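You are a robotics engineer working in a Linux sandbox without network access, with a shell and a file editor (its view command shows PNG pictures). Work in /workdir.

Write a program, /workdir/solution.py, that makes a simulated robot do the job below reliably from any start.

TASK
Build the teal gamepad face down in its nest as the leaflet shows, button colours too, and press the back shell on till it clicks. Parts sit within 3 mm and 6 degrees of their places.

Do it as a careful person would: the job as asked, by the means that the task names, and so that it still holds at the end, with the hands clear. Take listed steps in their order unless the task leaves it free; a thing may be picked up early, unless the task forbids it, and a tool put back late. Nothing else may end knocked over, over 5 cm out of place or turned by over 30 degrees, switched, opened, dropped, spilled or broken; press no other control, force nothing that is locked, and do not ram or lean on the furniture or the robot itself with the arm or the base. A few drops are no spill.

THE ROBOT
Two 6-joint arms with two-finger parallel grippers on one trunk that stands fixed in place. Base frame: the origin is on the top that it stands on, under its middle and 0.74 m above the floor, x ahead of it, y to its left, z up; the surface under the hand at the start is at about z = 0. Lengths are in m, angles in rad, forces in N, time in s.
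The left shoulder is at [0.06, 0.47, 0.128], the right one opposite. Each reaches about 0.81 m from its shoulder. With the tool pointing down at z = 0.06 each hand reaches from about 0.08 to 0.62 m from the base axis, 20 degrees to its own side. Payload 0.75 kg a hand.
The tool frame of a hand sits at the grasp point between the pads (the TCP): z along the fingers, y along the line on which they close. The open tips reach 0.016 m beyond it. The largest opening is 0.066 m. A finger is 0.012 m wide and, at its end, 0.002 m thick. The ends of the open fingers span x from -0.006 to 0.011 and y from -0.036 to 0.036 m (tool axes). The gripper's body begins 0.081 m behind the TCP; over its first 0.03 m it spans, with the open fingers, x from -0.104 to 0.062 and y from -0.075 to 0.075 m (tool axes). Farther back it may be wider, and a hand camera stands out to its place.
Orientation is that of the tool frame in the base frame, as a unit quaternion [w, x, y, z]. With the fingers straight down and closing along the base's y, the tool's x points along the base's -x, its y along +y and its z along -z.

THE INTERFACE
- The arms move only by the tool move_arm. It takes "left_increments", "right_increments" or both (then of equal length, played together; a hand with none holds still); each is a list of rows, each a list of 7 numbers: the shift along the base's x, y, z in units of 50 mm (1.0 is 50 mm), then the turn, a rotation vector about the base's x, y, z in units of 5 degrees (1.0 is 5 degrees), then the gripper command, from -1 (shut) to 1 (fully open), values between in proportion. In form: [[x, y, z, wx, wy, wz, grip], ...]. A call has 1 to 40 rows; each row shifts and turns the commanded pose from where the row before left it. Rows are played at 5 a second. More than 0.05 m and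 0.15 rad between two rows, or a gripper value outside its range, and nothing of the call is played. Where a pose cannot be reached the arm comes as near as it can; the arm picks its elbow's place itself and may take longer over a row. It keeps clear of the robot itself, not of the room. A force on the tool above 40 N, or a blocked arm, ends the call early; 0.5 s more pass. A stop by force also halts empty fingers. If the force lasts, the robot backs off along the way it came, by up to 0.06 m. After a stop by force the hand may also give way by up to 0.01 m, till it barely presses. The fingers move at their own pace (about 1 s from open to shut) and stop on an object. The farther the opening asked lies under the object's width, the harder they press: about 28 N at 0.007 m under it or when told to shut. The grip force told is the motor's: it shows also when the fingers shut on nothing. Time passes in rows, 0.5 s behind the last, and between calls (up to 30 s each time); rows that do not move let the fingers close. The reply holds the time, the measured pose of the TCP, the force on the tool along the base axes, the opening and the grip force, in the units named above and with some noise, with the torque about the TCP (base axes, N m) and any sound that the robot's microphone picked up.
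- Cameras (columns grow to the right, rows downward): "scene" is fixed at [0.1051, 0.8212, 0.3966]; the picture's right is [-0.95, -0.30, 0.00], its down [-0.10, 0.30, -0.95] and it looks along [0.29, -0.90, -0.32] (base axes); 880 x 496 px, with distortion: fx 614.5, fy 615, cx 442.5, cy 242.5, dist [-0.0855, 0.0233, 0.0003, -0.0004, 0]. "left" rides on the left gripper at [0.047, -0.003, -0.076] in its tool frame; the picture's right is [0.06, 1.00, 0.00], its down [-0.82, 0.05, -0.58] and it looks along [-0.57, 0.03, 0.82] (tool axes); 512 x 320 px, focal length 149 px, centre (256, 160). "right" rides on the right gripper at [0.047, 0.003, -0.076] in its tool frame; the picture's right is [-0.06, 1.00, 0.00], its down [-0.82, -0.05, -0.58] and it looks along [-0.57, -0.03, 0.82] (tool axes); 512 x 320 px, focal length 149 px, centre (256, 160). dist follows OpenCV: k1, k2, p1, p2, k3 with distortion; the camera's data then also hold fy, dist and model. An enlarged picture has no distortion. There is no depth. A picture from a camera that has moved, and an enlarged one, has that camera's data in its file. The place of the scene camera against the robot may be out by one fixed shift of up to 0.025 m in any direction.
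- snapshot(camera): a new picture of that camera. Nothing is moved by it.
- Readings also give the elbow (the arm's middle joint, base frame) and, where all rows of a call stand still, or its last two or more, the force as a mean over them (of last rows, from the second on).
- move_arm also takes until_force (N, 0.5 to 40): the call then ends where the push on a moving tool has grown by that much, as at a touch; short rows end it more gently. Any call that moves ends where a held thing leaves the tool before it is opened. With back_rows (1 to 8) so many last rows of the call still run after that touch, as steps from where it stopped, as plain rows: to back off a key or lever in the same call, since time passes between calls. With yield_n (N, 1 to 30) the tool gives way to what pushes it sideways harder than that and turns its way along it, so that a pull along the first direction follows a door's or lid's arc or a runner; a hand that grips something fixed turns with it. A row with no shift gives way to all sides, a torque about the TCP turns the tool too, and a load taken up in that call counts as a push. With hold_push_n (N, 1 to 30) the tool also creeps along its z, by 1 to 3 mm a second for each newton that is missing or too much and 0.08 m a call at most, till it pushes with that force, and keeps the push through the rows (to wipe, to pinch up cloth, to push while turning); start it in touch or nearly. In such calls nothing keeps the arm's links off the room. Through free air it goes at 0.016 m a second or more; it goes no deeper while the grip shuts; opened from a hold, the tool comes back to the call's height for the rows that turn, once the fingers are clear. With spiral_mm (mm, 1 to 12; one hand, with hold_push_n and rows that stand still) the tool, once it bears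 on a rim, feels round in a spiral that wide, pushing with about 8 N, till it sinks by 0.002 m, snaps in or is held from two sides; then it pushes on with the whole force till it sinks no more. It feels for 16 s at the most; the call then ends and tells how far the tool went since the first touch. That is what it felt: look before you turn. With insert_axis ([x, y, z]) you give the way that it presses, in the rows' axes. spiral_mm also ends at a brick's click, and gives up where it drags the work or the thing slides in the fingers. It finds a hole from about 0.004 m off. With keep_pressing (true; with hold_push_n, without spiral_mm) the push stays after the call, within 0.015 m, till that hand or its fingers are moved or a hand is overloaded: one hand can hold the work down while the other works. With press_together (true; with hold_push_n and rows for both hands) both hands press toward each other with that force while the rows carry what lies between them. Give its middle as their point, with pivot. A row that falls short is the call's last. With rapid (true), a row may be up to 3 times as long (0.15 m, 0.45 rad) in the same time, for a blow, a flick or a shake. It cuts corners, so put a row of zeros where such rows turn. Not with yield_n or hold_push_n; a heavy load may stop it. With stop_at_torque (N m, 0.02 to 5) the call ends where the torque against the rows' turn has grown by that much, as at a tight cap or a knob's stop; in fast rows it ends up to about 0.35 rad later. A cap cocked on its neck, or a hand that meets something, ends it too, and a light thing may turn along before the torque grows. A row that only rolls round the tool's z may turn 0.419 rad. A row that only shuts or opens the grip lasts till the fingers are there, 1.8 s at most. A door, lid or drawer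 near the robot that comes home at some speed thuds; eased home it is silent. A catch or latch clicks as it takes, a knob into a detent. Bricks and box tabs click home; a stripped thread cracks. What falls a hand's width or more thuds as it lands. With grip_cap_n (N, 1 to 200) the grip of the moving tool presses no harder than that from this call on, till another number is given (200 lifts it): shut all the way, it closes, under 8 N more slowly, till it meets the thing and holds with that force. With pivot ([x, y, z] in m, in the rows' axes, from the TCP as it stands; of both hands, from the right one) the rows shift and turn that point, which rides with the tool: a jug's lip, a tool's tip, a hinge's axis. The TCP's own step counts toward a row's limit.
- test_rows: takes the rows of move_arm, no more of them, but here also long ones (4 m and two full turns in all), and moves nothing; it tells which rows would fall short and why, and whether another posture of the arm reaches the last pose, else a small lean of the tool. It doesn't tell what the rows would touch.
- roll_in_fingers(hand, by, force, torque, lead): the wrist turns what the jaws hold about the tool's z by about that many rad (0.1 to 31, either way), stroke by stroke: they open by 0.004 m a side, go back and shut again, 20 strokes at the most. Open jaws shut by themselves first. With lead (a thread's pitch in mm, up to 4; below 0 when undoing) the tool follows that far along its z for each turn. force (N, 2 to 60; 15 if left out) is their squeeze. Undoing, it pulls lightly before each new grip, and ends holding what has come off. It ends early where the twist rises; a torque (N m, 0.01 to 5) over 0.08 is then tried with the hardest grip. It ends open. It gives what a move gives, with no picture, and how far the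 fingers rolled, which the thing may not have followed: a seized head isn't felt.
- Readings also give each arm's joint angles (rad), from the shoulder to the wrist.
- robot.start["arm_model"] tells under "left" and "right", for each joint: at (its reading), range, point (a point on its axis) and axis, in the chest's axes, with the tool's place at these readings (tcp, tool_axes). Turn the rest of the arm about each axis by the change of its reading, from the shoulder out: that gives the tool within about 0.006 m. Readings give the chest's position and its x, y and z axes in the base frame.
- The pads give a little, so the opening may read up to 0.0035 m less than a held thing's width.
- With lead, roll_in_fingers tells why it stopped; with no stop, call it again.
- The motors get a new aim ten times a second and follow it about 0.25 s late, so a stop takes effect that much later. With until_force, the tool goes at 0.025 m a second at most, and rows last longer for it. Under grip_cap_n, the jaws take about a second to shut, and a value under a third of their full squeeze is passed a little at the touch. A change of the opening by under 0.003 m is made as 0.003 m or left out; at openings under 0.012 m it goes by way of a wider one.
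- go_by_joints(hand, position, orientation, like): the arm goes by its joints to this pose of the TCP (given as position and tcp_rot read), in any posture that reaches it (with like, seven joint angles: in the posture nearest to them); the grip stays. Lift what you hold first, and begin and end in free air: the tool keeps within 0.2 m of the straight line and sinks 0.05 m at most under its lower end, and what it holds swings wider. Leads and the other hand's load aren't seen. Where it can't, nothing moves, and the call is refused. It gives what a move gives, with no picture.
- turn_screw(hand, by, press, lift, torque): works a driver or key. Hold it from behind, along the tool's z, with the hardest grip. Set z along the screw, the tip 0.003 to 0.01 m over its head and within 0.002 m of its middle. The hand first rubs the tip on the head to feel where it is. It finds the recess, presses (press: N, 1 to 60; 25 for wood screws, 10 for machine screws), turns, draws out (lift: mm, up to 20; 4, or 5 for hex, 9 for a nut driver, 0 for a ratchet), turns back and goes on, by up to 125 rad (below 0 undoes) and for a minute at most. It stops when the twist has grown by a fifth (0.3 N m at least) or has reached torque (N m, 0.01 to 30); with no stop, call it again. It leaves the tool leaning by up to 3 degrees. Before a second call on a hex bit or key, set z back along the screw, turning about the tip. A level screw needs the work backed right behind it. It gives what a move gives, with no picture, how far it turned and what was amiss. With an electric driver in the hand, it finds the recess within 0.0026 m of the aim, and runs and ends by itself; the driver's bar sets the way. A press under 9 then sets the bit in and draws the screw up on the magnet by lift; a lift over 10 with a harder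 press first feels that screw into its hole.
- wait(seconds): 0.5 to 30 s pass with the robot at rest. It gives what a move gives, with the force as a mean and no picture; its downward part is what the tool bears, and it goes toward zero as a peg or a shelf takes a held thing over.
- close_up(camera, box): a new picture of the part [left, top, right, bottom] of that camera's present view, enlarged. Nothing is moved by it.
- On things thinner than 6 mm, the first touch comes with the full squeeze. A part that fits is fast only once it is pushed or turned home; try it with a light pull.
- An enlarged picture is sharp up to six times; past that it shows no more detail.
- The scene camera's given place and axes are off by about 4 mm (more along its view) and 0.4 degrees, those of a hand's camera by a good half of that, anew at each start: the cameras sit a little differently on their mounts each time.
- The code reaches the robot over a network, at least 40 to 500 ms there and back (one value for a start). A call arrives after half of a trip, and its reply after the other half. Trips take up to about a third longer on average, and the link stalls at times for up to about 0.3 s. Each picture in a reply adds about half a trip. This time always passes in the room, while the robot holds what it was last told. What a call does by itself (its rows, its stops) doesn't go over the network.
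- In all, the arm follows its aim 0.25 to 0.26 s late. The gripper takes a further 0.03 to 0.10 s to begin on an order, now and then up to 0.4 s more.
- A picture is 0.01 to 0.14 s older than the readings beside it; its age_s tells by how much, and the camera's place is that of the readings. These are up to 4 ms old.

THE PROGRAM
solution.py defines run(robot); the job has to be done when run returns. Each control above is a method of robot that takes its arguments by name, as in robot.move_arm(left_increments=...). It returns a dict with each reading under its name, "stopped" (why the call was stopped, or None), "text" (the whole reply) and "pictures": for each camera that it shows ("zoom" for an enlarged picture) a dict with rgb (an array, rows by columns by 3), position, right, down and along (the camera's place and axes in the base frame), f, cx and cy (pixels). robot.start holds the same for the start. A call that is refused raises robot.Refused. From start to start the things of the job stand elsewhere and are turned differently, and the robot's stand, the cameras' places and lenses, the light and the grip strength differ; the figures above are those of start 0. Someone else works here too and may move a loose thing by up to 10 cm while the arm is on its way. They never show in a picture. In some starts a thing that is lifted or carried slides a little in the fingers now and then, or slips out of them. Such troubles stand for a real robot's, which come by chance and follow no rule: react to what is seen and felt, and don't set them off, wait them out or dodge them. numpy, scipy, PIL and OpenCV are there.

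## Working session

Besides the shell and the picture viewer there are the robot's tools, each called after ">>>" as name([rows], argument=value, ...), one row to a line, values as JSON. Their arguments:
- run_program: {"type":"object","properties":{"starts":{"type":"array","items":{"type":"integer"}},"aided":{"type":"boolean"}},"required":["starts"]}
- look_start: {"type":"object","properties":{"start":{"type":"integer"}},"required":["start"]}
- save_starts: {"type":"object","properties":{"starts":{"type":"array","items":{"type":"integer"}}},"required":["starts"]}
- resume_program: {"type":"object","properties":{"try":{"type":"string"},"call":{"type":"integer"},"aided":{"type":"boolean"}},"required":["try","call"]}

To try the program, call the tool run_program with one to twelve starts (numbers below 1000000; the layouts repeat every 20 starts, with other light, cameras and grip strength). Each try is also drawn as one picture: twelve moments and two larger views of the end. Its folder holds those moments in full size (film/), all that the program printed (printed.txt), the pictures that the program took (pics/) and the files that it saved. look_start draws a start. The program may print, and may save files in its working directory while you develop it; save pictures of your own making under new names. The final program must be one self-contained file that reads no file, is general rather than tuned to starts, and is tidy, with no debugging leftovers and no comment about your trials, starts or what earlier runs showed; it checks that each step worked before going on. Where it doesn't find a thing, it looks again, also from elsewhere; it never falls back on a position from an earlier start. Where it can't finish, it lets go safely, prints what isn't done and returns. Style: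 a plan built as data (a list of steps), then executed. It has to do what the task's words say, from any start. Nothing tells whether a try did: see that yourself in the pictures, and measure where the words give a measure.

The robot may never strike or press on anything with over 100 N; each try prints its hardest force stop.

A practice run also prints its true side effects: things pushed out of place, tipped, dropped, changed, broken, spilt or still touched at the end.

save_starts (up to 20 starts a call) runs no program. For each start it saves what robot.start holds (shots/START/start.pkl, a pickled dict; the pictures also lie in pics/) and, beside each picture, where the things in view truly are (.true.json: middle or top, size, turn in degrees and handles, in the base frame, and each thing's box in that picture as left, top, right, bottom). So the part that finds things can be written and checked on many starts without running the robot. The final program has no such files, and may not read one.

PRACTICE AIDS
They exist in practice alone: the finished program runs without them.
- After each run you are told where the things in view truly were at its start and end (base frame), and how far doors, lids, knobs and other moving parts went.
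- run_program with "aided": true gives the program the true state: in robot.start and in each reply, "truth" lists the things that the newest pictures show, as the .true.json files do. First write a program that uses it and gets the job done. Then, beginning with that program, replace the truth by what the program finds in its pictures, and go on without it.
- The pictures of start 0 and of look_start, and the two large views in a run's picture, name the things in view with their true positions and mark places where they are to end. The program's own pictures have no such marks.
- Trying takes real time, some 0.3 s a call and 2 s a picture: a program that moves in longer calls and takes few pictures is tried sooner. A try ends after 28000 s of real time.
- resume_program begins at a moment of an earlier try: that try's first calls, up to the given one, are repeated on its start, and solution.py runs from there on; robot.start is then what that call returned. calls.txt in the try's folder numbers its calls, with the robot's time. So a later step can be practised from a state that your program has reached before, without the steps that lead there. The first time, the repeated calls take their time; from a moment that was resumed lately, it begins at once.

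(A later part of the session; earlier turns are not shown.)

```bash
cd /workdir; wc -l src/* dev/*.py dev/*.sh; cat src/p1_geometry.py src/p2_models.py
```

```text
  185 src/p1_geometry.py
  197 src/p2_models.py
  250 src/p3_vision.py
  203 src/p4_arms.py
  227 src/p5_planning.py
   86 src/p6_job.py
    8 dev/a1.py
   15 dev/a2.py
   16 dev/a3.py
   17 dev/a4.py
  100 dev/ba.py
   44 dev/base0.py
   22 dev/dv.py
   13 dev/e1.py
   17 dev/e2.py
   13 dev/e3.py
   18 dev/e4.py
   16 dev/e5.py
    5 dev/ed.py
   14 dev/j1.py
   17 dev/j2.py
   12 dev/j3.py
   29 dev/kin.py
    8 dev/lv.py
   24 dev/rect.py
   15 dev/replay.py
    8 dev/show.py
    9 dev/t1.py
   72 dev/wrap.py
   33 dev/x1.py
   19 dev/x2.py
   20 dev/x3.py
    5 dev/build.sh
 1737 total
"""Build the teal gamepad in its nest, as its leaflet shows.

Lengths are in mm. A pose is a 4x4 matrix in the base frame. Every part has a small
model (convex pieces and edges) that is fitted to enlarged hand camera pictures. The
arms are calibrated on the front shell, grasps are planned against a height map of the
bench, and each part is measured in the fingers before it is set in and checked after.
"""
from copy import copy
from dataclasses import dataclass
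from functools import lru_cache
from itertools import permutations

import cv2
import numpy as np
from scipy.interpolate import CubicSpline
from scipy.optimize import least_squares
from scipy.spatial import ConvexHull
from scipy.spatial.transform import Rotation

X, Y, Z = np.eye(3)


class Trouble(Exception):
    """A step did not work out; the message says how."""


# ----------------------------------------------------------------------------- geometry

def pose_of(shift=(0, 0, 0), turn=(0, 0, 0)):
    """The pose with this shift and rotation vector (rad); both may be stacks."""
    shift, turn = np.broadcast_arrays(np.asarray(shift, float), np.asarray(turn, float))
    pose = np.zeros(shift.shape[:-1] + (4, 4))
    turns = Rotation.from_rotvec(turn.reshape(-1, 3).copy()).as_matrix()
    pose[..., :3, :3] = turns.reshape(shift.shape[:-1] + (3, 3))
    pose[..., :3, 3] = shift
    pose[..., 3, 3] = 1
    return pose


def turned(axis, degrees):
    return pose_of(turn=np.radians(np.asarray(degrees, float))[..., None] * axis)


def pose_from_axes(axes, place):
    """The pose whose x, y and z axes are the given (rounded) rows."""
    u, _, v = np.linalg.svd(np.array(axes, float).T)
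    pose = pose_of(place)
    pose[:3, :3] = u @ v
    return pose


inv = np.linalg.inv


def apply(pose, points):
    return np.asarray(points, float) @ pose[:3, :3].T + pose[:3, 3]


def unit(v):
    return v / np.maximum(np.linalg.norm(v, axis=-1, keepdims=True), 1e-9)


def norm(v):
    return float(np.linalg.norm(v))


def moved(pose, step):
    """The pose shifted by step[:3] and turned about its own origin by step[3:], in base axes."""
    new = pose_of(pose[:3, 3] + step[:3], step[3:])
    new[:3, :3] = new[:3, :3] @ pose[:3, :3]
    return new


def raised(pose, height):
    return pose_of(height * Z) @ pose


def gap(pose, start):
    """The step that moves start to pose."""
    turn = Rotation.from_matrix(pose[:3, :3] @ start[:3, :3].T).as_rotvec()
    return np.r_[pose[:3, 3] - start[:3, 3], turn]


def tilt_of(pose):
    return np.degrees(np.arccos(np.clip(pose[..., 2, 2], -1, 1)))


def heading_of(direction):
    return np.degrees(np.arctan2(direction[1], direction[0]))


def angle_about(axis, a, b):
    """The signed angle from a to b, seen along the axis."""
    along = (a @ axis) * (b @ axis)
    return np.arctan2(np.cross(a, b) @ axis, (a * b).sum(-1) - along)


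def grid(xs, ys, z=0.0):
    return np.array([(x, y, z) for x in xs for y in ys], float)


def circle(radius, centre=(0, 0), corners=40):
    angle = np.arange(corners) * 2 * np.pi / corners
    return np.c_[np.cos(angle), np.sin(angle)] * radius + centre


def rectangle(half_x, half_y, centre=(0, 0)):
    return np.array([(1, 1), (-1, 1), (-1, -1), (1, -1)]) * [half_x, half_y] + np.array(centre, float)


def plus_sign(reach, half, centre=(0, 0)):
    arm = np.array([(reach, -half), (reach, half), (half, half)], float)
    quarter = np.array([(0, 1), (-1, 0)])
    return np.vstack([arm @ np.linalg.matrix_power(quarter, k) for k in range(4)]) + centre


def rings_of(outline, levels):
    """Copies of a counter-clockwise outline, one for each (inset, height)."""
    along = unit(np.roll(outline, -1, 0) - outline)
    out = np.c_[along[:, 1], -along[:, 0]]
    before = np.roll(out, 1, 0)
    mitre = (out + before) / (1 + (out * before).sum(1, keepdims=True))
    return np.array([np.c_[outline - inset * mitre, np.full(len(outline), z)] for inset, z in levels])


class Solid:
    """A convex piece; `coloured` tells whether it shows its part's colour."""

    def __init__(self, points, coloured=True):
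        points = np.reshape(points, (-1, 3)).astype(float)
        hull = ConvexHull(points)
        self.points = points[hull.vertices]
        self.planes = np.unique(hull.equations.round(4), axis=0)
        self.coloured = coloured

    def span(self, origin, rays):
        """Where origin + t * ray enters and leaves the piece; it enters later if it misses."""
        slope = rays @ self.planes[:, :3].T
        slope = np.where(abs(slope) < 1e-9, 1e-9, slope)
        t = -(origin @ self.planes[:, :3].T + self.planes[:, 3]) / slope
        return np.where(slope < 0, t, -np.inf).max(-1), np.where(slope > 0, t, np.inf).min(-1)


def prism(outline, low, high, coloured=True):
    return Solid(rings_of(outline, [(0, low), (0, high)]), coloured)


def colour_key(rgb):
    """Weights of red, green and blue that answer to this colour and not to grey."""
    chroma = np.array(rgb, float) - np.mean(rgb)
    return unit(chroma)


LIGHT = np.ones(3) / 3
EDGE = np.dtype([("at", float, 3), ("along", float, 3), ("upper", float, 3), ("lower", float, 3),
                 ("key", float, 3), ("signed", bool), ("ridge", bool)])


def edges_of(outline, levels, key, ridges=(), signed=True, outlines=True, spacing=1.2):
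    """Sample points on the edges of a body lofted through the levels.

    An edge counts where it is part of the body's outline, and the rings named in `ridges`
    also wherever the face above them shows. Across a signed edge the key falls outward.
    """
    rings = rings_of(outline, levels)
    forward = np.roll(rings, -1, 1) - rings
    upward = rings[1:] - rings[:-1]
    sides = unit(np.cross(forward[:-1], upward))
    faces = np.concatenate([[-Z + 0 * rings[0]], sides, [Z + 0 * rings[0]]])
    lines = [(rings[k], forward[k], faces[k + 1], faces[k], k in ridges)
             for k in range(len(rings)) if outlines or k in ridges]
    if outlines:
        lines += [(rings[k], upward[k], np.roll(sides[k], 1, 0), sides[k], False) for k in range(len(sides))]
    samples = []
    for starts, runs, uppers, lowers, ridge in lines:
        for start, run, upper, lower in zip(starts, runs, uppers, lowers):
            count = max(1, round(norm(run) / spacing))
            samples += [(start + run * (k + 0.5) / count, unit(run), upper, lower, key, signed, ridge)
                        for k in range(count)]
    return np.array(samples, EDGE)


def marking(outline, height, key, spacing=1.2):
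    """The border of a flat patch that faces up."""
    return edges_of(outline, [(0, height)], key, ridges=[0], outlines=False, spacing=spacing)


# ------------------------------------------------------------------------------- models

@dataclass(eq=False)
class Model:
    """The shape and looks of a thing, with its origin in the middle of its underside."""
    solids: list
    edges: np.ndarray
    colour: object = None       # (hue, hue tolerance, least saturation), "dark" or "light"

    def __post_init__(self):
        self.points = np.vstack([solid.points for solid in self.solids])
        self.middle = (self.points.min(0) + self.points.max(0)) / 2
        self.radius = np.linalg.norm(self.points - self.middle, axis=1).max()
        self.surface = np.vstack([self.points, self.edges["at"][::4]])
        tinted = np.vstack([solid.points for solid in self.solids if solid.coloured])
        self.spot = (tinted.min(0) + tinted.max(0)) / 2     # the middle of the coloured pieces
        self.area = ConvexHull(tinted[:, :2]).volume


BOARD_TOP, FLOOR, RIM, TAB_TOP = 6.0, 25.0, 33.0, 42.0
PCB_SEAT, PCB_THICK, FRAME_TOP, STICK_LENGTH, STAND_TOP = 34.0, 1.6, 5.6, 25.0, 32.0
CLUSTER, CROSS_HOLE = np.array([0.0, 48.0]), np.array([0.0, -48.0])
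BUTTON_HOLES = {"far": (13, 48), "left": (0, 61), "near": (-13, 48), "right": (0, 35)}
CUPS = [(-51, 65), (-51, -65)]
HALF_OUTLINE = np.array([
    (24.11, 0), (24.16, 11.57), (24.65, 24.49), (26.72, 34.36), (28.64, 45.34), (26.87, 56.14),
    (22.04, 64.51), (13.03, 71.19), (-0.87, 76.2), (-14.76, 78.94), (-32.63, 81.66), (-50.55, 82.71),
    (-61.41, 81.74), (-68.88, 78.06), (-74.04, 68.67), (-70.37, 59.32), (-62.05, 52.3), (-51.92, 46.98),
    (-42.18, 41.08), (-35.6, 33.44), (-34.3, 22.49), (-33.99, 10.58), (-34.17, 0)])
BUTTON_COLOURS = {"red": ((200, 25, 25), (0, 14, 0.55)), "yellow": ((230, 180, 10), (47, 12, 0.6)),
                  "green": ((25, 160, 65), (138, 20, 0.5)), "blue": ((20, 80, 200), (219, 16, 0.55))}
TEAL = (177, 14, 0.45)


def gamepad_outline(corners):
    loop = np.vstack([HALF_OUTLINE, HALF_OUTLINE[-2:0:-1] * [1, -1], HALF_OUTLINE[:1]])
    length = np.r_[0, np.cumsum(np.linalg.norm(np.diff(loop, axis=0), axis=1))]
    return CubicSpline(length, loop, bc_type="periodic")(np.arange(corners) * length[-1] / corners)


def gamepad_pieces(levels):
    """A body with the gamepad's outline, as a waist and two handles."""
    outline = gamepad_outline(120)
    rings = rings_of(outline, levels)
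    x, y = outline.T
    regions = [abs(y) < 32] + [(side * y > 30) & (x > -37) for side in (1, -1)] \
        + [(side * y > 30) & (x < -30) for side in (1, -1)]
    return [Solid(rings[:, region]) for region in regions]


def front_shell_model():
    """The front shell; its frame is also the work board's, with z = 0 on the bench."""
    holes = [circle(5.6, centre, 24) for centre in BUTTON_HOLES.values()]
    holes += [circle(10.2, (-17, y), 32) for y in (20, -20)] + [plus_sign(13.27, 4.77, CROSS_HOLE)]
    edges = [marking(hole[::-1], FLOOR, LIGHT, 2) for hole in holes]
    edges.append(marking(gamepad_outline(220), RIM, LIGHT, 3))
    return Model(gamepad_pieces([(0, 22), (0, FLOOR)]), np.concatenate(edges), "light")


def shell_fittings():
    """What stands on the front shell's floor, and the nest around it."""
    def wall(outline, thickness, top):
        rings = rings_of(outline, [(0, FLOOR), (thickness, FLOOR), (0, top), (thickness, top)])
        return [Solid(rings[:, [k - 1, k]]) for k in range(len(outline))]

    solids = wall(gamepad_outline(56), 2.2, RIM) + [prism(circle(2, CLUSTER, 8), FLOOR, 33.5),
                                                   prism(circle(3, (-25.5, 0), 8), FLOOR, PCB_SEAT)]
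    for side in (1, -1):
        solids += wall(circle(13.5, (-51, 65 * side), 12), 1.8, 31)
        solids += [prism(circle(3.5, (13, 24 * side), 8), FLOOR, PCB_SEAT),
                   prism(circle(2, (13, 24 * side), 8), PCB_SEAT, 41)]
        for half, (x, y), low, high in [((1, 4), (25, 43), FLOOR, TAB_TOP), ((4, 1.5), (-21, 76), FLOOR, TAB_TOP),
                                        ((3.5, 2.5), (-44.5, 46), FLOOR, TAB_TOP), ((3, 6), (32, 45), 0, 31),
                                        ((8, 3.5), (-24, 84), 0, 31), ((3, 5.5), (-78, 68), 0, 31)]:
            solids.append(prism(rectangle(*half, (x, y * side)), low, high))
    return solids


def board_fittings():
    """The work board with its handles, the pads' pedestals and the main board's stands."""
    solids = [prism(rectangle(130, 310), 0, BOARD_TOP)]
    solids += [prism(rectangle(54, 5, (0, y)), BOARD_TOP, 44) for y in (300, -300)]
    solids += [prism(circle(12, (-45, y), 12), BOARD_TOP, 14) for y in (190, 250)]
    solids += [prism(rectangle(23, 4, (80, y)), BOARD_TOP, STAND_TOP) for y in (-140, -230)]
    return solids


def button_model(name):
    rgb, colour = BUTTON_COLOURS[name]
    levels = [(2.7, 0), (1.7, 1), (1.7, 9), (0, 9), (0, 13)]
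    solids = [Solid(rings_of(circle(7, corners=24), part)) for part in (levels[:3], levels[3:])]
    return Model(solids, edges_of(circle(7), levels, colour_key(rgb), ridges=[4], spacing=0.8), colour)


def cross_model():
    solids = [prism(circle(15, corners=24), 9, 13), prism(rectangle(13, 4.5), 0, 9),
              prism(rectangle(4.5, 13), 0, 9), prism(circle(1.8, corners=8), 13, 17)]
    edges = [edges_of(circle(15, corners=60), [(0, 9), (0, 13)], -LIGHT),
             edges_of(plus_sign(13, 4.5), [(0, 0), (0, 9)], -LIGHT, spacing=0.6)]
    return Model(solids, np.concatenate(edges), "dark")


def pad_model():
    key = colour_key((140, 190, 215)) + LIGHT / 2
    edges = [edges_of(circle(17.5, corners=72), [(0, 0), (0, 4)], key, ridges=[1]),
             marking(circle(2.6, corners=20)[::-1], 4, key)]
    return Model([prism(circle(17.5, corners=24), 0, 4)], np.concatenate(edges), (197, 16, 0.17))


def motor_model():
    angle = np.radians(np.linspace(-100, 100, 21))
    weight = 9 * np.c_[np.cos(angle), np.sin(angle)]
    can = [(0, 0), (0, 14), (1, 15)]
    edges = [edges_of(circle(11, corners=48), can, LIGHT, ridges=[1], signed=False),
             edges_of(weight, [(0, 16), (0, 21)], colour_key((190, 140, 30)), spacing=0.9)]
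    solids = [Solid(rings_of(circle(11, corners=24), can), False), prism(weight, 16, 21)]
    return Model(solids, np.concatenate(edges), (41, 14, 0.5))


def main_board_model():
    """The main board, with z = 0 on its underside; the thumbsticks hang below."""
    key = colour_key((105, 30, 135))
    plate, frame = rectangle(24, 60), rectangle(17.3, 27.3, (-4, 0))
    edges = [edges_of(plate, [(0, 0), (0, PCB_THICK)], key, spacing=2.5),
             edges_of(frame, [(0, PCB_THICK), (0, FRAME_TOP)], -key, spacing=2.5)]
    solids = [prism(plate, 0, PCB_THICK)]
    walls = rings_of(frame, [(0, PCB_THICK), (2, PCB_THICK), (0, FRAME_TOP), (0.7, FRAME_TOP)])
    solids += [Solid(walls[:, [k - 1, k]], False) for k in range(4)]
    for side in (1, -1):
        edges += [marking(circle(2.3, (19, 24 * side), 10)[::-1], PCB_THICK, key),
                  marking(rectangle(5, 5, (-4, 41 * side))[::-1], PCB_THICK + 1, key, 2.5)]
        solids += [prism(rectangle(2.5, 3.5, (-19.5, 54 * side)), PCB_THICK, 5, False),
                   prism(rectangle(5, 5, (-4, 41 * side)), PCB_THICK, PCB_THICK + 1, False),
                   prism(rectangle(8, 8, (-11, 20 * side)), -7, 0, False),
                   prism(circle(8.5, (-11, 20 * side), 12), -STICK_LENGTH, -21, False),
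                   prism(circle(4, (-11, 20 * side), 8), -21, -7, False)]
    solids.append(prism(rectangle(3.5, 5, (21, 0)), PCB_THICK, 4.8, False))
    return Model(solids, np.concatenate(edges), (282, 22, 0.4))


def battery_model():
    edges = edges_of(rectangle(15, 25), [(0, 0), (0, 8.5), (0.5, 9)], LIGHT, ridges=[1], signed=False)
    return Model([prism(rectangle(15, 25), 0, 9)], edges, "light")


BACK_PROFILE = [(0, 0), (0, 6), (0.9, 10.6), (3.5, 14.5), (7.4, 17.1), (11, 18)]


def back_shell_model():
    key = colour_key((10, 150, 145))
    edges = [edges_of(gamepad_outline(160), BACK_PROFILE, key, spacing=4),
             marking(rectangle(9, 20, (-3, 0))[::-1], 18, key, 2)]
    return Model(gamepad_pieces(BACK_PROFILE), np.concatenate(edges), TEAL)


LEAFLET_LEAN = turned(Y, -62)
DIAMOND = np.array([230.0, 51.0, 0.0])      # the middle of the four buttons in the second panel
DIAMOND_SPOTS = {"far": (8, -2), "left": (1.1, 9.9), "near": (-7.5, 1.5), "right": (-1.5, -9.5)}


def leaflet_model():
    """The sheet, with x up along it from the middle of its foot, known by its view from above."""
    drawing = pose_of((64, -101, 0)) @ np.diag([0.667, 0.667, 1, 1])
    edges = [marking(0.667 * gamepad_outline(120) + drawing[:2, 3], 0, -LIGHT, 3),
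             marking(rectangle(150, 210, (150, 0)), 0, LIGHT, 12)]
    return Model([Solid(apply(drawing, solid.points)) for solid in gamepad_pieces([(0, -1), (0, 0)])],
                 np.concatenate(edges), (172, 16, 0.45))


def leaflet_stand():
    return [Solid(np.vstack([grid((0, 300), (-210, 210), -0.5), grid((91,), (-210, 210), -170)]))]


def finger_points(opening, side, backs):
    """Corners of one finger at these distances from its tip, in the hand's frame.

    That frame has the tool's axes, and its origin midway between the very tips.
    """
    return np.array([[(x, side * (opening / 2 + y), -back) for x, y in
                      [(4.6 + 0.215 * back, 0.085 * back), (4.6 + 0.215 * back, 1.8 + 0.41 * back),
                       (-4.6 - 0.335 * back, 1.8 + 0.5 * back), (-4.6 - 0.335 * back, 0.085 * back)]]
                     for back in backs])


@lru_cache(None)
def fingers_model(opening):
    """Both fingers, with the edges near their tips that stand out against the bench."""
    samples, solids = [], []
    for side in (1, -1):
        tip, low, high, root = finger_points(opening, side, (0, 22, 35, 88))
        solids += [Solid([tip, root]), prism(rectangle(22, 24, (-7, side * (opening / 2 + 38))), -80, -46)]
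        for start, end in [(tip[3], tip[0]), (tip[1], low[1]), (high[3], tip[3])]:
            samples += [(start + (end - start) * k, -side * unit(end - start), X - Z, -X + Z, -LIGHT, True, False)
                        for k in np.linspace(0.12, 0.88, 16)]
    return Model(solids, np.array(samples, EDGE))
```

```bash
cd /workdir; cat src/p3_vision.py
```

```text
# ------------------------------------------------------------------------------- vision

class View:
    """A picture with its camera's pose, and the things that may hide others in it."""

    def __init__(self, picture, camera, balance, fingers):
        self.rgb = picture["rgb"].astype(np.float32) * balance.astype(np.float32)
        self.f, self.centre = picture["f"], np.array([picture["cx"], picture["cy"]])
        self.size = np.array(self.rgb.shape[1::-1])
        self.camera = camera
        self.fingers = self.covers = fingers        # lists of (solids, pose)
        self.blurs = {}

    def among(self, things):
        view = copy(self)
        view.covers = self.fingers + things
        return view

    def project(self, points):
        local = apply(inv(self.camera), points)
        return local[..., :2] / np.maximum(local[..., 2:], 1.0) * self.f + self.centre

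    def scale_at(self, point):
        """Pixels per mm."""
        return self.f / max((point - self.camera[:3, 3]) @ self.camera[:3, 2], 1.0)

    def point_at(self, pixel, height):
        """Where the line of sight through a pixel meets a level plane."""
        ray = self.camera[:3, :3] @ np.r_[(np.asarray(pixel) - self.centre) / self.f, 1]
        return self.camera[:3, 3] + ray * (height - self.camera[2, 3]) / min(ray[2], -1e-3)

    def inside(self, pixels, margin=2):
        return ((pixels > margin) & (pixels < self.size - margin)).all(-1)

    def sample(self, pixels, blur=0, image=None):
        if image is None:
            if blur not in self.blurs:
                self.blurs[blur] = cv2.GaussianBlur(self.rgb, (0, 0), blur) if blur else self.rgb
            image = self.blurs[blur]
        at = (pixels - 0.5).astype(np.float32)
        return cv2.remap(image, at[..., 0], at[..., 1], cv2.INTER_LINEAR, borderMode=cv2.BORDER_REPLICATE)

    def blocked(self, points, things, near=0.0, far=1.0):
        """Which lines of sight meet one of the things between these fractions of the way."""
        hit = np.zeros(len(points), bool)
        for solids, pose in things:
            eye = apply(inv(pose), self.camera[:3, 3])
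            rays = apply(inv(pose), points) - eye
            for solid in solids:
                enter, leave = solid.span(eye, rays)
                hit |= (enter < leave) & (enter < far) & (leave > near)
        return hit

    def silhouette(self, solids, pose, shrink=1.0, corner=(0, 0), shape=None, whole=False):
        """A picture that is 1 where the coloured pieces (or all of them) show."""
        image = np.zeros(shape or self.rgb.shape[:2], np.uint8)
        points = [apply(pose, solid.points) for solid in solids]
        eye = self.camera[:3, 3]
        order = sorted(range(len(solids)), key=lambda k: -norm(points[k].mean(0) - eye))
        for k in order:
            pixels = np.clip(self.project(points[k]) / shrink - corner - 0.5, -4000, 4000)
            hull = cv2.convexHull(np.round(pixels * 8).astype(np.int32))
            cv2.fillConvexPoly(image, hull, int(whole or solids[k].coloured), shift=3)
        return image

    def covered(self):
        mask = np.zeros(self.rgb.shape[:2], np.uint8)
        for solids, pose in self.fingers:
            mask |= self.silhouette(solids, pose, whole=True)
        return cv2.dilate(mask, np.ones((3, 3), np.uint8)) > 0

    def likeness(self, model):
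        """From -1 to 1 for each pixel: how much it looks like the model's colour."""
        rgb = cv2.GaussianBlur(self.rgb, (0, 0), 0.8)
        hue, saturation, value = cv2.split(cv2.cvtColor(rgb, cv2.COLOR_RGB2HSV))
        free = ~self.covered()
        if model.colour in ("dark", "light"):
            window = 5 * model.radius * self.scale_at(self.point_at(self.size / 2, 0))
            shrink = min(1, 21 / window)
            plain = np.where(free & (saturation < 0.3), value, np.median(value[free])).clip(0, 255).astype(np.uint8)
            ground = cv2.medianBlur(cv2.resize(plain, None, fx=shrink, fy=shrink, interpolation=cv2.INTER_AREA), 21)
            ratio = np.log((value + 5) / (cv2.resize(ground, tuple(self.size)) + 5.0))
            score = (-ratio - 0.25) / 0.2 if model.colour == "dark" else (ratio - 0.12) / 0.1
            score = np.minimum(score, (0.2 * value + 12 - saturation * value) / 5)
        else:
            middle, tolerance, least = model.colour
            score = np.minimum((tolerance - abs((hue - middle + 180) % 360 - 180)) / 4, (saturation - least) / 0.06)
            score = np.minimum(score, (saturation * value - 14) / 5)
        return np.where(free, np.clip(score, -1, 1), 0).astype(np.float32)


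def visible_edges(model, pose, view):
    """The model's edge samples that the view shows, and for each a direction across it."""
    edges = model.edges
    sight = apply(inv(pose), view.camera[:3, 3]) - edges["at"]
    upper, lower = ((edges[face] * sight).sum(1) > 0 for face in ("upper", "lower"))
    keep = np.where(edges["ridge"], upper | lower & (edges["upper"] * edges["lower"]).any(1), upper != lower)
    keep &= upper | ((edges["upper"] * edges["lower"]).sum(1) > -0.99)
    edges, upper, sight = edges[keep], upper[keep], sight[keep]
    across = np.cross(edges["along"], np.where(upper[:, None], edges["upper"], -edges["lower"]))
    aside = unit(np.cross(edges["along"], sight))
    aside *= np.sign((aside * across).sum(1, keepdims=True))
    beside = apply(pose, edges["at"] + 0.3 * aside + 0.8 * unit(sight))
    keep = view.inside(view.project(beside), 3)
    keep &= ~view.blocked(beside, [(model.solids, pose)] + view.covers)
    keep &= ~view.blocked(apply(pose, edges["at"] - 0.5 * aside + 1.5 * unit(sight)), view.covers)
    if model.colour == "dark":
        keep &= ~view.blocked(apply(pose, edges["at"] + aside), [(model.solids, pose)] + view.fingers, far=9)
    return edges[keep], aside[keep]


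def match_edges(edges, aside, pose, view, reach):
    """For each edge sample: its normal in the picture, the edge found along it, and its strength."""
    pixels = view.project(apply(pose, edges["at"]))
    along = unit(view.project(apply(pose, edges["at"] + 0.1 * edges["along"])) - pixels)
    normal = np.c_[-along[:, 1], along[:, 0]]
    normal *= np.sign(((view.project(apply(pose, edges["at"] + 0.1 * aside)) - pixels) * normal).sum(1))[:, None]
    pace = max(0.5, reach / 10)
    offsets = np.arange(-np.ceil(reach / pace) - 3, np.ceil(reach / pace) + 4) * pace
    line = pixels[:, None] + normal[:, None] * offsets[:, None]
    profile = sum(view.sample(line + k * pace * along[:, None], int(pace)) for k in (-3, 0, 3)) / 3
    profile = (profile * edges["key"][:, None]).sum(2)
    fall = profile[:, :-4] - profile[:, 4:]
    fall = np.where(edges["signed"][:, None], fall, abs(fall))
    offsets = offsets[2:-2]
    peak = (fall[:, 1:-1] >= fall[:, :-2]) & (fall[:, 1:-1] > fall[:, 2:])
    merit = peak * np.sqrt(np.maximum(fall[:, 1:-1], 0)) * np.exp(-0.5 * (offsets[1:-1] / reach) ** 2)
    best, rows = merit.argmax(1) + 1, np.arange(len(edges))
    before, top, after = (fall[rows, best + k] for k in (-1, 0, 1))
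    offset = offsets[best] + pace * 0.5 * (before - after) / np.minimum(before - 2 * top + after, -1e-6)
    strength = np.clip((top - 3) / 9, 0, 1) * (merit.max(1) > 0)
    return normal, pixels + normal * np.clip(offset, -2 * reach, 2 * reach)[:, None], strength


@dataclass
class Fit:
    pose: np.ndarray
    quality: float = 0.0    # the share of the edges in view that were found where the model has them
    count: int = 0          # edge samples in view
    score: float = 0.0      # the quality, together with how well the colour fits


def belief(pose, shift, turn, axes=np.eye(3)):
    """A prior on a pose: spreads in mm and degrees, along and about the given axes (columns)."""
    weights = np.zeros((6, 6))
    weights[:3, :3] = axes.T / np.broadcast_to(shift, 3)[:, None]
    weights[3:, 3:] = axes.T / np.radians(np.broadcast_to(turn, 3))[:, None]
    return pose, weights.T @ weights


def refine(model, pose, views, reaches, prior):
    """Fit the model's edges to the views, looking as far (mm) as each reach says in turn."""
    expected, firmness = prior
    found = total = 0
    for reach in reaches:
        matches = []
        for view in views:
            edges, aside = visible_edges(model, pose, view)
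            if len(edges) >= 8:
                scale = view.scale_at(apply(pose, model.middle))
                span = max(2.0, reach * scale)
                matches.append((view, edges["at"], span, scale, *match_edges(edges, aside, pose, view, span)))
        for _ in range(5):
            normal_matrix, pull = firmness.copy(), -firmness @ gap(pose, expected)
            found = total = 0
            for view, at, span, scale, normal, target, strength in matches:
                points = apply(pose, at)
                miss = ((target - view.project(points)) * normal).sum(1)
                local = apply(inv(view.camera), points)
                slope = np.c_[normal, -(normal * local[:, :2]).sum(1) / local[:, 2]] * view.f / local[:, 2:]
                slope = slope @ view.camera[:3, :3].T
                slope = np.c_[slope, np.cross(points - pose[:3, 3], slope)]
                spread = max(0.5, span / 5)
                weight = strength / (1 + (miss / spread) ** 2) / spread ** 2 * min(1, 60 / len(at))
                normal_matrix += slope.T @ (slope * weight[:, None])
                pull += slope.T @ (weight * miss)
                found += (np.minimum(1, 2 * strength) * (abs(miss) < max(0.8, 0.2 * scale))).sum()
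                total += len(at)
            pose = moved(pose, np.linalg.solve(normal_matrix, pull))
    return Fit(pose, found / max(total, 1), total)


def overlap(model, pose, view, likeness):
    """How well the model's colour covers the matching pixels around it, up to 1."""
    shape = view.silhouette(model.solids, pose) > 0
    grow = max(3, int(4 * view.scale_at(apply(pose, model.middle))))
    around = cv2.dilate(view.silhouette(model.solids, pose, whole=True), np.ones((2 * grow + 1,) * 2, np.uint8)) > 0
    seen = likeness > 0
    return (shape & seen).sum() / max(1, (around & seen | shape & (likeness < 0)).sum())


def slide(model, poses, view, likeness, reach):
    """Slide each pose on its level, by up to `reach`, onto matching pixels; the best come first."""
    middle = np.mean([apply(pose, model.middle) for pose in poses], axis=0)
    scale = view.scale_at(middle)
    shrink = max(1.0, model.radius * scale / 32)
    small = cv2.resize(likeness, None, fx=1 / shrink, fy=1 / shrink, interpolation=cv2.INTER_AREA)
    play = int(reach * scale / shrink) + 1
    half = int(1.6 * model.radius * scale / shrink) + 2
    results = []
    for pose in poses:
        centre = apply(pose, model.middle)
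        pixel = view.project(centre)
        corner = np.round(pixel / shrink) - half
        shape = view.silhouette(model.solids, pose, shrink, corner, (2 * half, 2 * half)).astype(np.float32)
        window = cv2.warpAffine(small, np.c_[np.eye(2), play - corner], (2 * (half + play),) * 2,
                                flags=cv2.INTER_NEAREST, borderValue=-0.3)
        _, score, _, best = cv2.minMaxLoc(cv2.matchTemplate(window, shape, cv2.TM_CCORR))
        shift = view.point_at(pixel + (np.array(best) - play) * shrink, centre[2]) - centre
        results.append((score, pose_of(shift) @ pose))
    return [pose for _, pose in sorted(results, key=lambda result: -result[0])]


def blobs(likeness, closing=1):
    """The middles (pixels) and areas of the patches that match."""
    mask = cv2.morphologyEx((likeness > 0).astype(np.uint8), cv2.MORPH_CLOSE, np.ones((closing, closing), np.uint8))
    _, _, stats, middles = cv2.connectedComponentsWithStats(mask)
    return [(middle + 0.5, area) for middle, area in zip(middles[1:], stats[1:, cv2.CC_STAT_AREA]) if area >= 12]


def detect(model, view, guesses_at, shift=(8, 8, 3), turn=(8, 8, 12)):
    """Fits of the model to the patches of its colour in a view, the best first.

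    `guesses_at` gives, for a pixel, groups of poses in which the thing might lie there.
    """
    likeness = view.likeness(model)
    scale = view.scale_at(view.point_at(view.size / 2, 0))
    fits = []
    for pixel, area in blobs(likeness, int(0.06 * model.radius * scale) * 2 + 1):
        if not 0.12 < area / view.scale_at(view.point_at(pixel, 15)) ** 2 / model.area < 3:
            continue
        tried = []
        for handicap, poses in guesses_at(pixel):
            for pose in distinct(model, slide(model, poses, view, likeness, 0.6 * model.radius)):
                reaches = [reach for reach in (6, 4, 2.5, 1.5, 1, 0.6, 0.5) if reach < model.radius / 4]
                fit = refine(model, pose, [view], reaches, belief(pose, shift, turn))
                strayed = max(0, abs(gap(fit.pose, pose)[2]) / shift[2] - 1.5)
                fit.score = (fit.quality * min(1, fit.count / 25) + overlap(model, fit.pose, view, likeness)) / 2
                fit.score -= handicap + 0.05 * strayed
                tried.append(fit)
        fits += sorted(tried, key=lambda fit: -fit.score)[:1]
    return sorted(fits, key=lambda fit: -fit.score)


def distinct(model, poses):
    """The first of the poses, and the first that is turned well away from it."""
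    others = [pose for pose in poses if pose[:3, 0] @ poses[0][:3, 0] < 0]
    return poses[:1] + others[:1]
```

```bash
cd /workdir; cat src/p4_arms.py
```

```text
# --------------------------------------------------------------------------------- arms

JOINTS = [0, 1, 3, 4, 5, 6]         # the arm's six among the seven that are read
TIP = pose_of((4, 0, 15))           # the hand's frame in the tool's
DOWN = turned(Y, 180)
WIDEST = 66.0
LEAST_ELBOW = 0.52                  # rad; a straighter arm is hard to steer
MOST_WAIST = 1.29                   # rad; farther round, the arm would meet the robot's body
FRICTION = np.array([2, 17, 5, 1.5, 3, 0]) / 1000       # how far each joint trails its aim, at the least


def hand_pose(place, azimuth, lean):
    """Fingers down, turned about the vertical and leaning about their closing line (degrees)."""
    return pose_of(place) @ turned(Z, azimuth) @ DOWN @ turned(Y, lean)


class Chain:
    """Kinematics of a six-joint arm whose last three axes meet; takes stacks as well."""

    def __init__(self, model, chest):
        self.at, self.limits = (np.array(model[key])[JOINTS] for key in ("at", "range"))
        self.points = np.array(model["point"])[JOINTS] * 1000 + chest
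        self.axes = unit(np.array(model["axis"])[JOINTS])
        self.rest = pose_from_axes(model["tool_axes"], np.array(model["tcp"]) * 1000 + chest) @ TIP
        self.shoulder = self.points[1]

    def turn(self, joint, by):
        return pose_of(turn=np.asarray(by)[..., None] * self.axes[joint])[..., :3, :3]

    def forward(self, angles):
        pose = self.rest
        for k in reversed(range(6)):
            spin = pose_of(self.points[k], (angles[..., k] - self.at[k])[..., None] * self.axes[k])
            pose = spin @ pose_of(-self.points[k]) @ pose
        return pose

    def inverse(self, pose):
        """Joint angles with the elbow up; a pose out of reach gets a straight elbow."""
        axes, motion = self.axes, pose @ inv(self.rest)
        elbow, wrist = self.points[[2, 4]]
        upper, fore = elbow - self.shoulder, wrist - elbow
        target = motion[..., :3, :3] @ wrist + motion[..., :3, 3] - self.shoulder

        def hinge(joint, first, second, cosine):
            now = angle_about(axes[joint], first, second)
            return np.sign(now) * np.arccos(np.clip(cosine, -1, 1)) - now

        waist = angle_about(axes[0], upper + fore, target)
        cosine = ((target ** 2).sum(-1) - upper @ upper - fore @ fore) / (2 * norm(upper) * norm(fore))
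        bend = hinge(2, upper, fore, cosine)
        in_plane = (self.turn(0, -waist) @ target[..., None])[..., 0]
        lift = angle_about(axes[1], upper + self.turn(2, bend) @ fore, in_plane)
        rest = self.turn(2, -bend) @ self.turn(1, -lift) @ self.turn(0, -waist) @ motion[..., :3, :3]
        pitch = hinge(4, axes[3], axes[5], rest @ axes[5] @ axes[3])
        roll = angle_about(axes[3], self.turn(4, pitch) @ axes[5], rest @ axes[5])
        spin = angle_about(axes[5], axes[4], self.turn(4, -pitch) @ self.turn(3, -roll) @ rest @ axes[4])
        angles = np.stack([waist, lift, bend, roll, pitch, spin], -1) + self.at
        return (angles + np.pi) % (2 * np.pi) - np.pi

    def allows(self, angles):
        inside = (angles > self.limits[:, 0] + 0.1) & (angles < self.limits[:, 1] - 0.1)
        return inside.all(-1) & (angles[..., 0] < MOST_WAIST) & (angles[..., 2] > LEAST_ELBOW) & (angles[..., 4] > 0.35)



def camera_pose(picture):
    return pose_from_axes([picture[key] for key in ("right", "down", "along")], np.array(picture["position"]) * 1000)


class Arm:
    """One arm with its gripper and camera. Poses are true poses of the hand's frame."""

    def __init__(self, robot, side):
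        self.robot, self.side = robot, side
        start = robot.start
        self.chain = Chain(start["arm_model"][side], np.array(start["chest position"]) * 1000)
        self.offsets = np.zeros(6)                  # true joint angles less the read ones
        self.way = np.zeros(6)                      # the sense in which each joint moved last
        self.grip = WIDEST
        self.load = None                            # (part, its pose in the hand)
        self.read(start)
        self.aim = self.angles
        self.picture = start["pictures"][side]
        self.told_mounts = [inv(self.chain.forward(self.angles)) @ camera_pose(self.picture)]
        self.mount = self.told_mounts[0]
        self.balance = np.ones(3)

    def read(self, reply):
        self.reply = reply
        tool = self.chain.forward(np.array(reply[f"{self.side}_joint angles"])[JOINTS]) @ inv(TIP)
        tool[:3, 3] = np.array(reply[f"{self.side}_position"]) * 1000
        self.angles = self.solve(tool @ TIP)
        self.opening = reply[f"{self.side}_gripper_width"] * 1000

    def solve(self, poses):
        """Joint angles for the poses, with the rounding in the arm's model taken out."""
        first = self.chain.inverse(poses)
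        return 2 * first - self.chain.inverse(self.chain.forward(first))

    @property
    def pose(self):
        return self.chain.forward(self.angles + self.offsets)

    def reaches(self, poses):
        return self.chain.allows(self.chain.inverse(poses) - self.offsets)

    def within_reach(self, poses):
        """The poses, each shifted as far as the elbow and the waist need."""
        poses = np.array(poses)
        for _ in range(60):
            angles = self.chain.inverse(poses) - self.offsets
            far, behind = angles[..., 2:3] < LEAST_ELBOW - 0.04, angles[..., :1] > MOST_WAIST + 0.02
            if not (far | behind).any():
                break
            poses[..., :3, 3] += 3 * (far * unit((self.chain.shoulder - poses[..., :3, 3]) * (X + Y)) + behind * X)
        return poses

    def play(self, aims, rests=1, **options):
        """Send the motors' aims through these joint angles, and stay at the last for some rows."""
        tools = self.chain.forward(np.array([self.aim, *aims])) @ inv(TIP)
        grip = float(np.clip(2 * self.grip / WIDEST - 1, -1, 1))
        rows = []
        for before, after in zip(tools, tools[1:]):
            step = gap(after, before)
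            count = int(max(norm(step[:3]) / 48, norm(step[3:]) / 0.145)) + 1
            rows += [(np.r_[step[:3] / 50, np.degrees(step[3:]) / 5] / count).tolist() + [grip]] * count
        rows += [[0.0] * 6 + [grip]] * rests
        lead = self.aim - self.angles
        for first in range(0, len(rows), 40):
            self.read(self.robot.move_arm(**{f"{self.side}_increments": rows[first:first + 40]}, **options))
            if self.reply["stopped"]:
                self.aim = self.angles + lead
                return False
        self.aim = aims[-1] if len(aims) else self.aim
        return True

    def follow(self, path, rests=1):
        """Move through the poses, leading each joint by its friction."""
        aims, aim, last = [], self.aim, self.angles
        for angles in self.solve(np.array(path)) - self.offsets:
            step = np.where(abs(angles - last) > 0.0004, angles - last, 0)
            way = np.where(step != 0, np.sign(step), self.way)
            aim, last, self.way = aim + step + FRICTION * (way - self.way), last + step, way
            aims.append(aim)
        if not self.play(aims, rests):
            raise Trouble(f"the {self.side} arm was stopped: {self.reply['stopped']}")

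    def line(self, start, goal, pace):
        """Poses on a straight way, about `pace` apart; the wrist turns within its limits."""
        ends = self.chain.inverse(np.array([start, goal]))
        turn = max(abs(ends[1] - ends[0])[3:].max(), norm(gap(goal, start)[3:]))
        count = int(max(norm(goal[:3, 3] - start[:3, 3]), 280 * turn) / pace) + 1
        share = np.linspace(0, 1, count + 1)[1:, None]
        poses = self.chain.forward(ends[0] + share * (ends[1] - ends[0]))
        poses[:, :3, 3] = start[:3, 3] + share * (goal[:3, 3] - start[:3, 3])
        return self.within_reach(poses)

    def slide_to(self, goal, pace=8):
        self.follow(self.line(self.pose, goal, pace))

    def come_down(self, goal):
        """Sink onto a pose in ever shorter steps, each of which makes up for the last one's error.

        The joints keep their sense of motion in this, so their friction does little harm.
        """
        for _ in range(12):
            error = gap(self.pose, goal)
            height, aside = error[2], max(norm(error[:2]), np.degrees(norm(error[3:])) / 2)
            if height < 0.7:
                break
            height = 0 if height < 2.6 else min(height - 1.5, (0.75 if aside > 2.5 else 0.45) * height)
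            kept = 0.35 * error * [1, 1, 0, 1, 1, 1] * (aside < 1)
            self.slide_to(raised(moved(goal, kept), height), 5)

        """Open or shut the fingers and wait until they stand still."""
        self.grip = opening
        for _ in range(4):
            before = self.opening
            self.play([], rests=2)
            if abs(self.opening - before) < 0.5 or abs(self.opening - opening) < 0.7:
                break

    def preview(self, hand, picture=None):
        """The view from a pose of the hand; without a picture it tells only what would show where."""
        fingers = [(fingers_model(round(self.opening)).solids, hand)]
        return View(picture or self.picture, hand @ self.mount, self.balance, fingers)

    def look(self, points):
        """A new view, enlarged around the points."""
        whole = self.preview(self.pose)
        pixels = np.clip(whole.project(points), 0, whole.size)
        low, high = pixels.min(0), pixels.max(0)
        half = np.clip(((high - low) / whole.size).max(), 1 / 6, 1) * whole.size / 2
        middle = np.clip((low + high) / 2, half, whole.size - half)
        box = np.r_[middle - half, middle + half].tolist()
        picture = self.robot.close_up(camera=self.side, box=box)["pictures"]["zoom"]
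        self.told_mounts.append(inv(self.chain.forward(self.angles)) @ camera_pose(picture))
        told = np.median(self.told_mounts, 0)
        self.angles = self.solve(camera_pose(picture) @ inv(pose_from_axes(told[:3, :3].T, told[:3, 3])))
        return self.preview(self.pose, picture)
```

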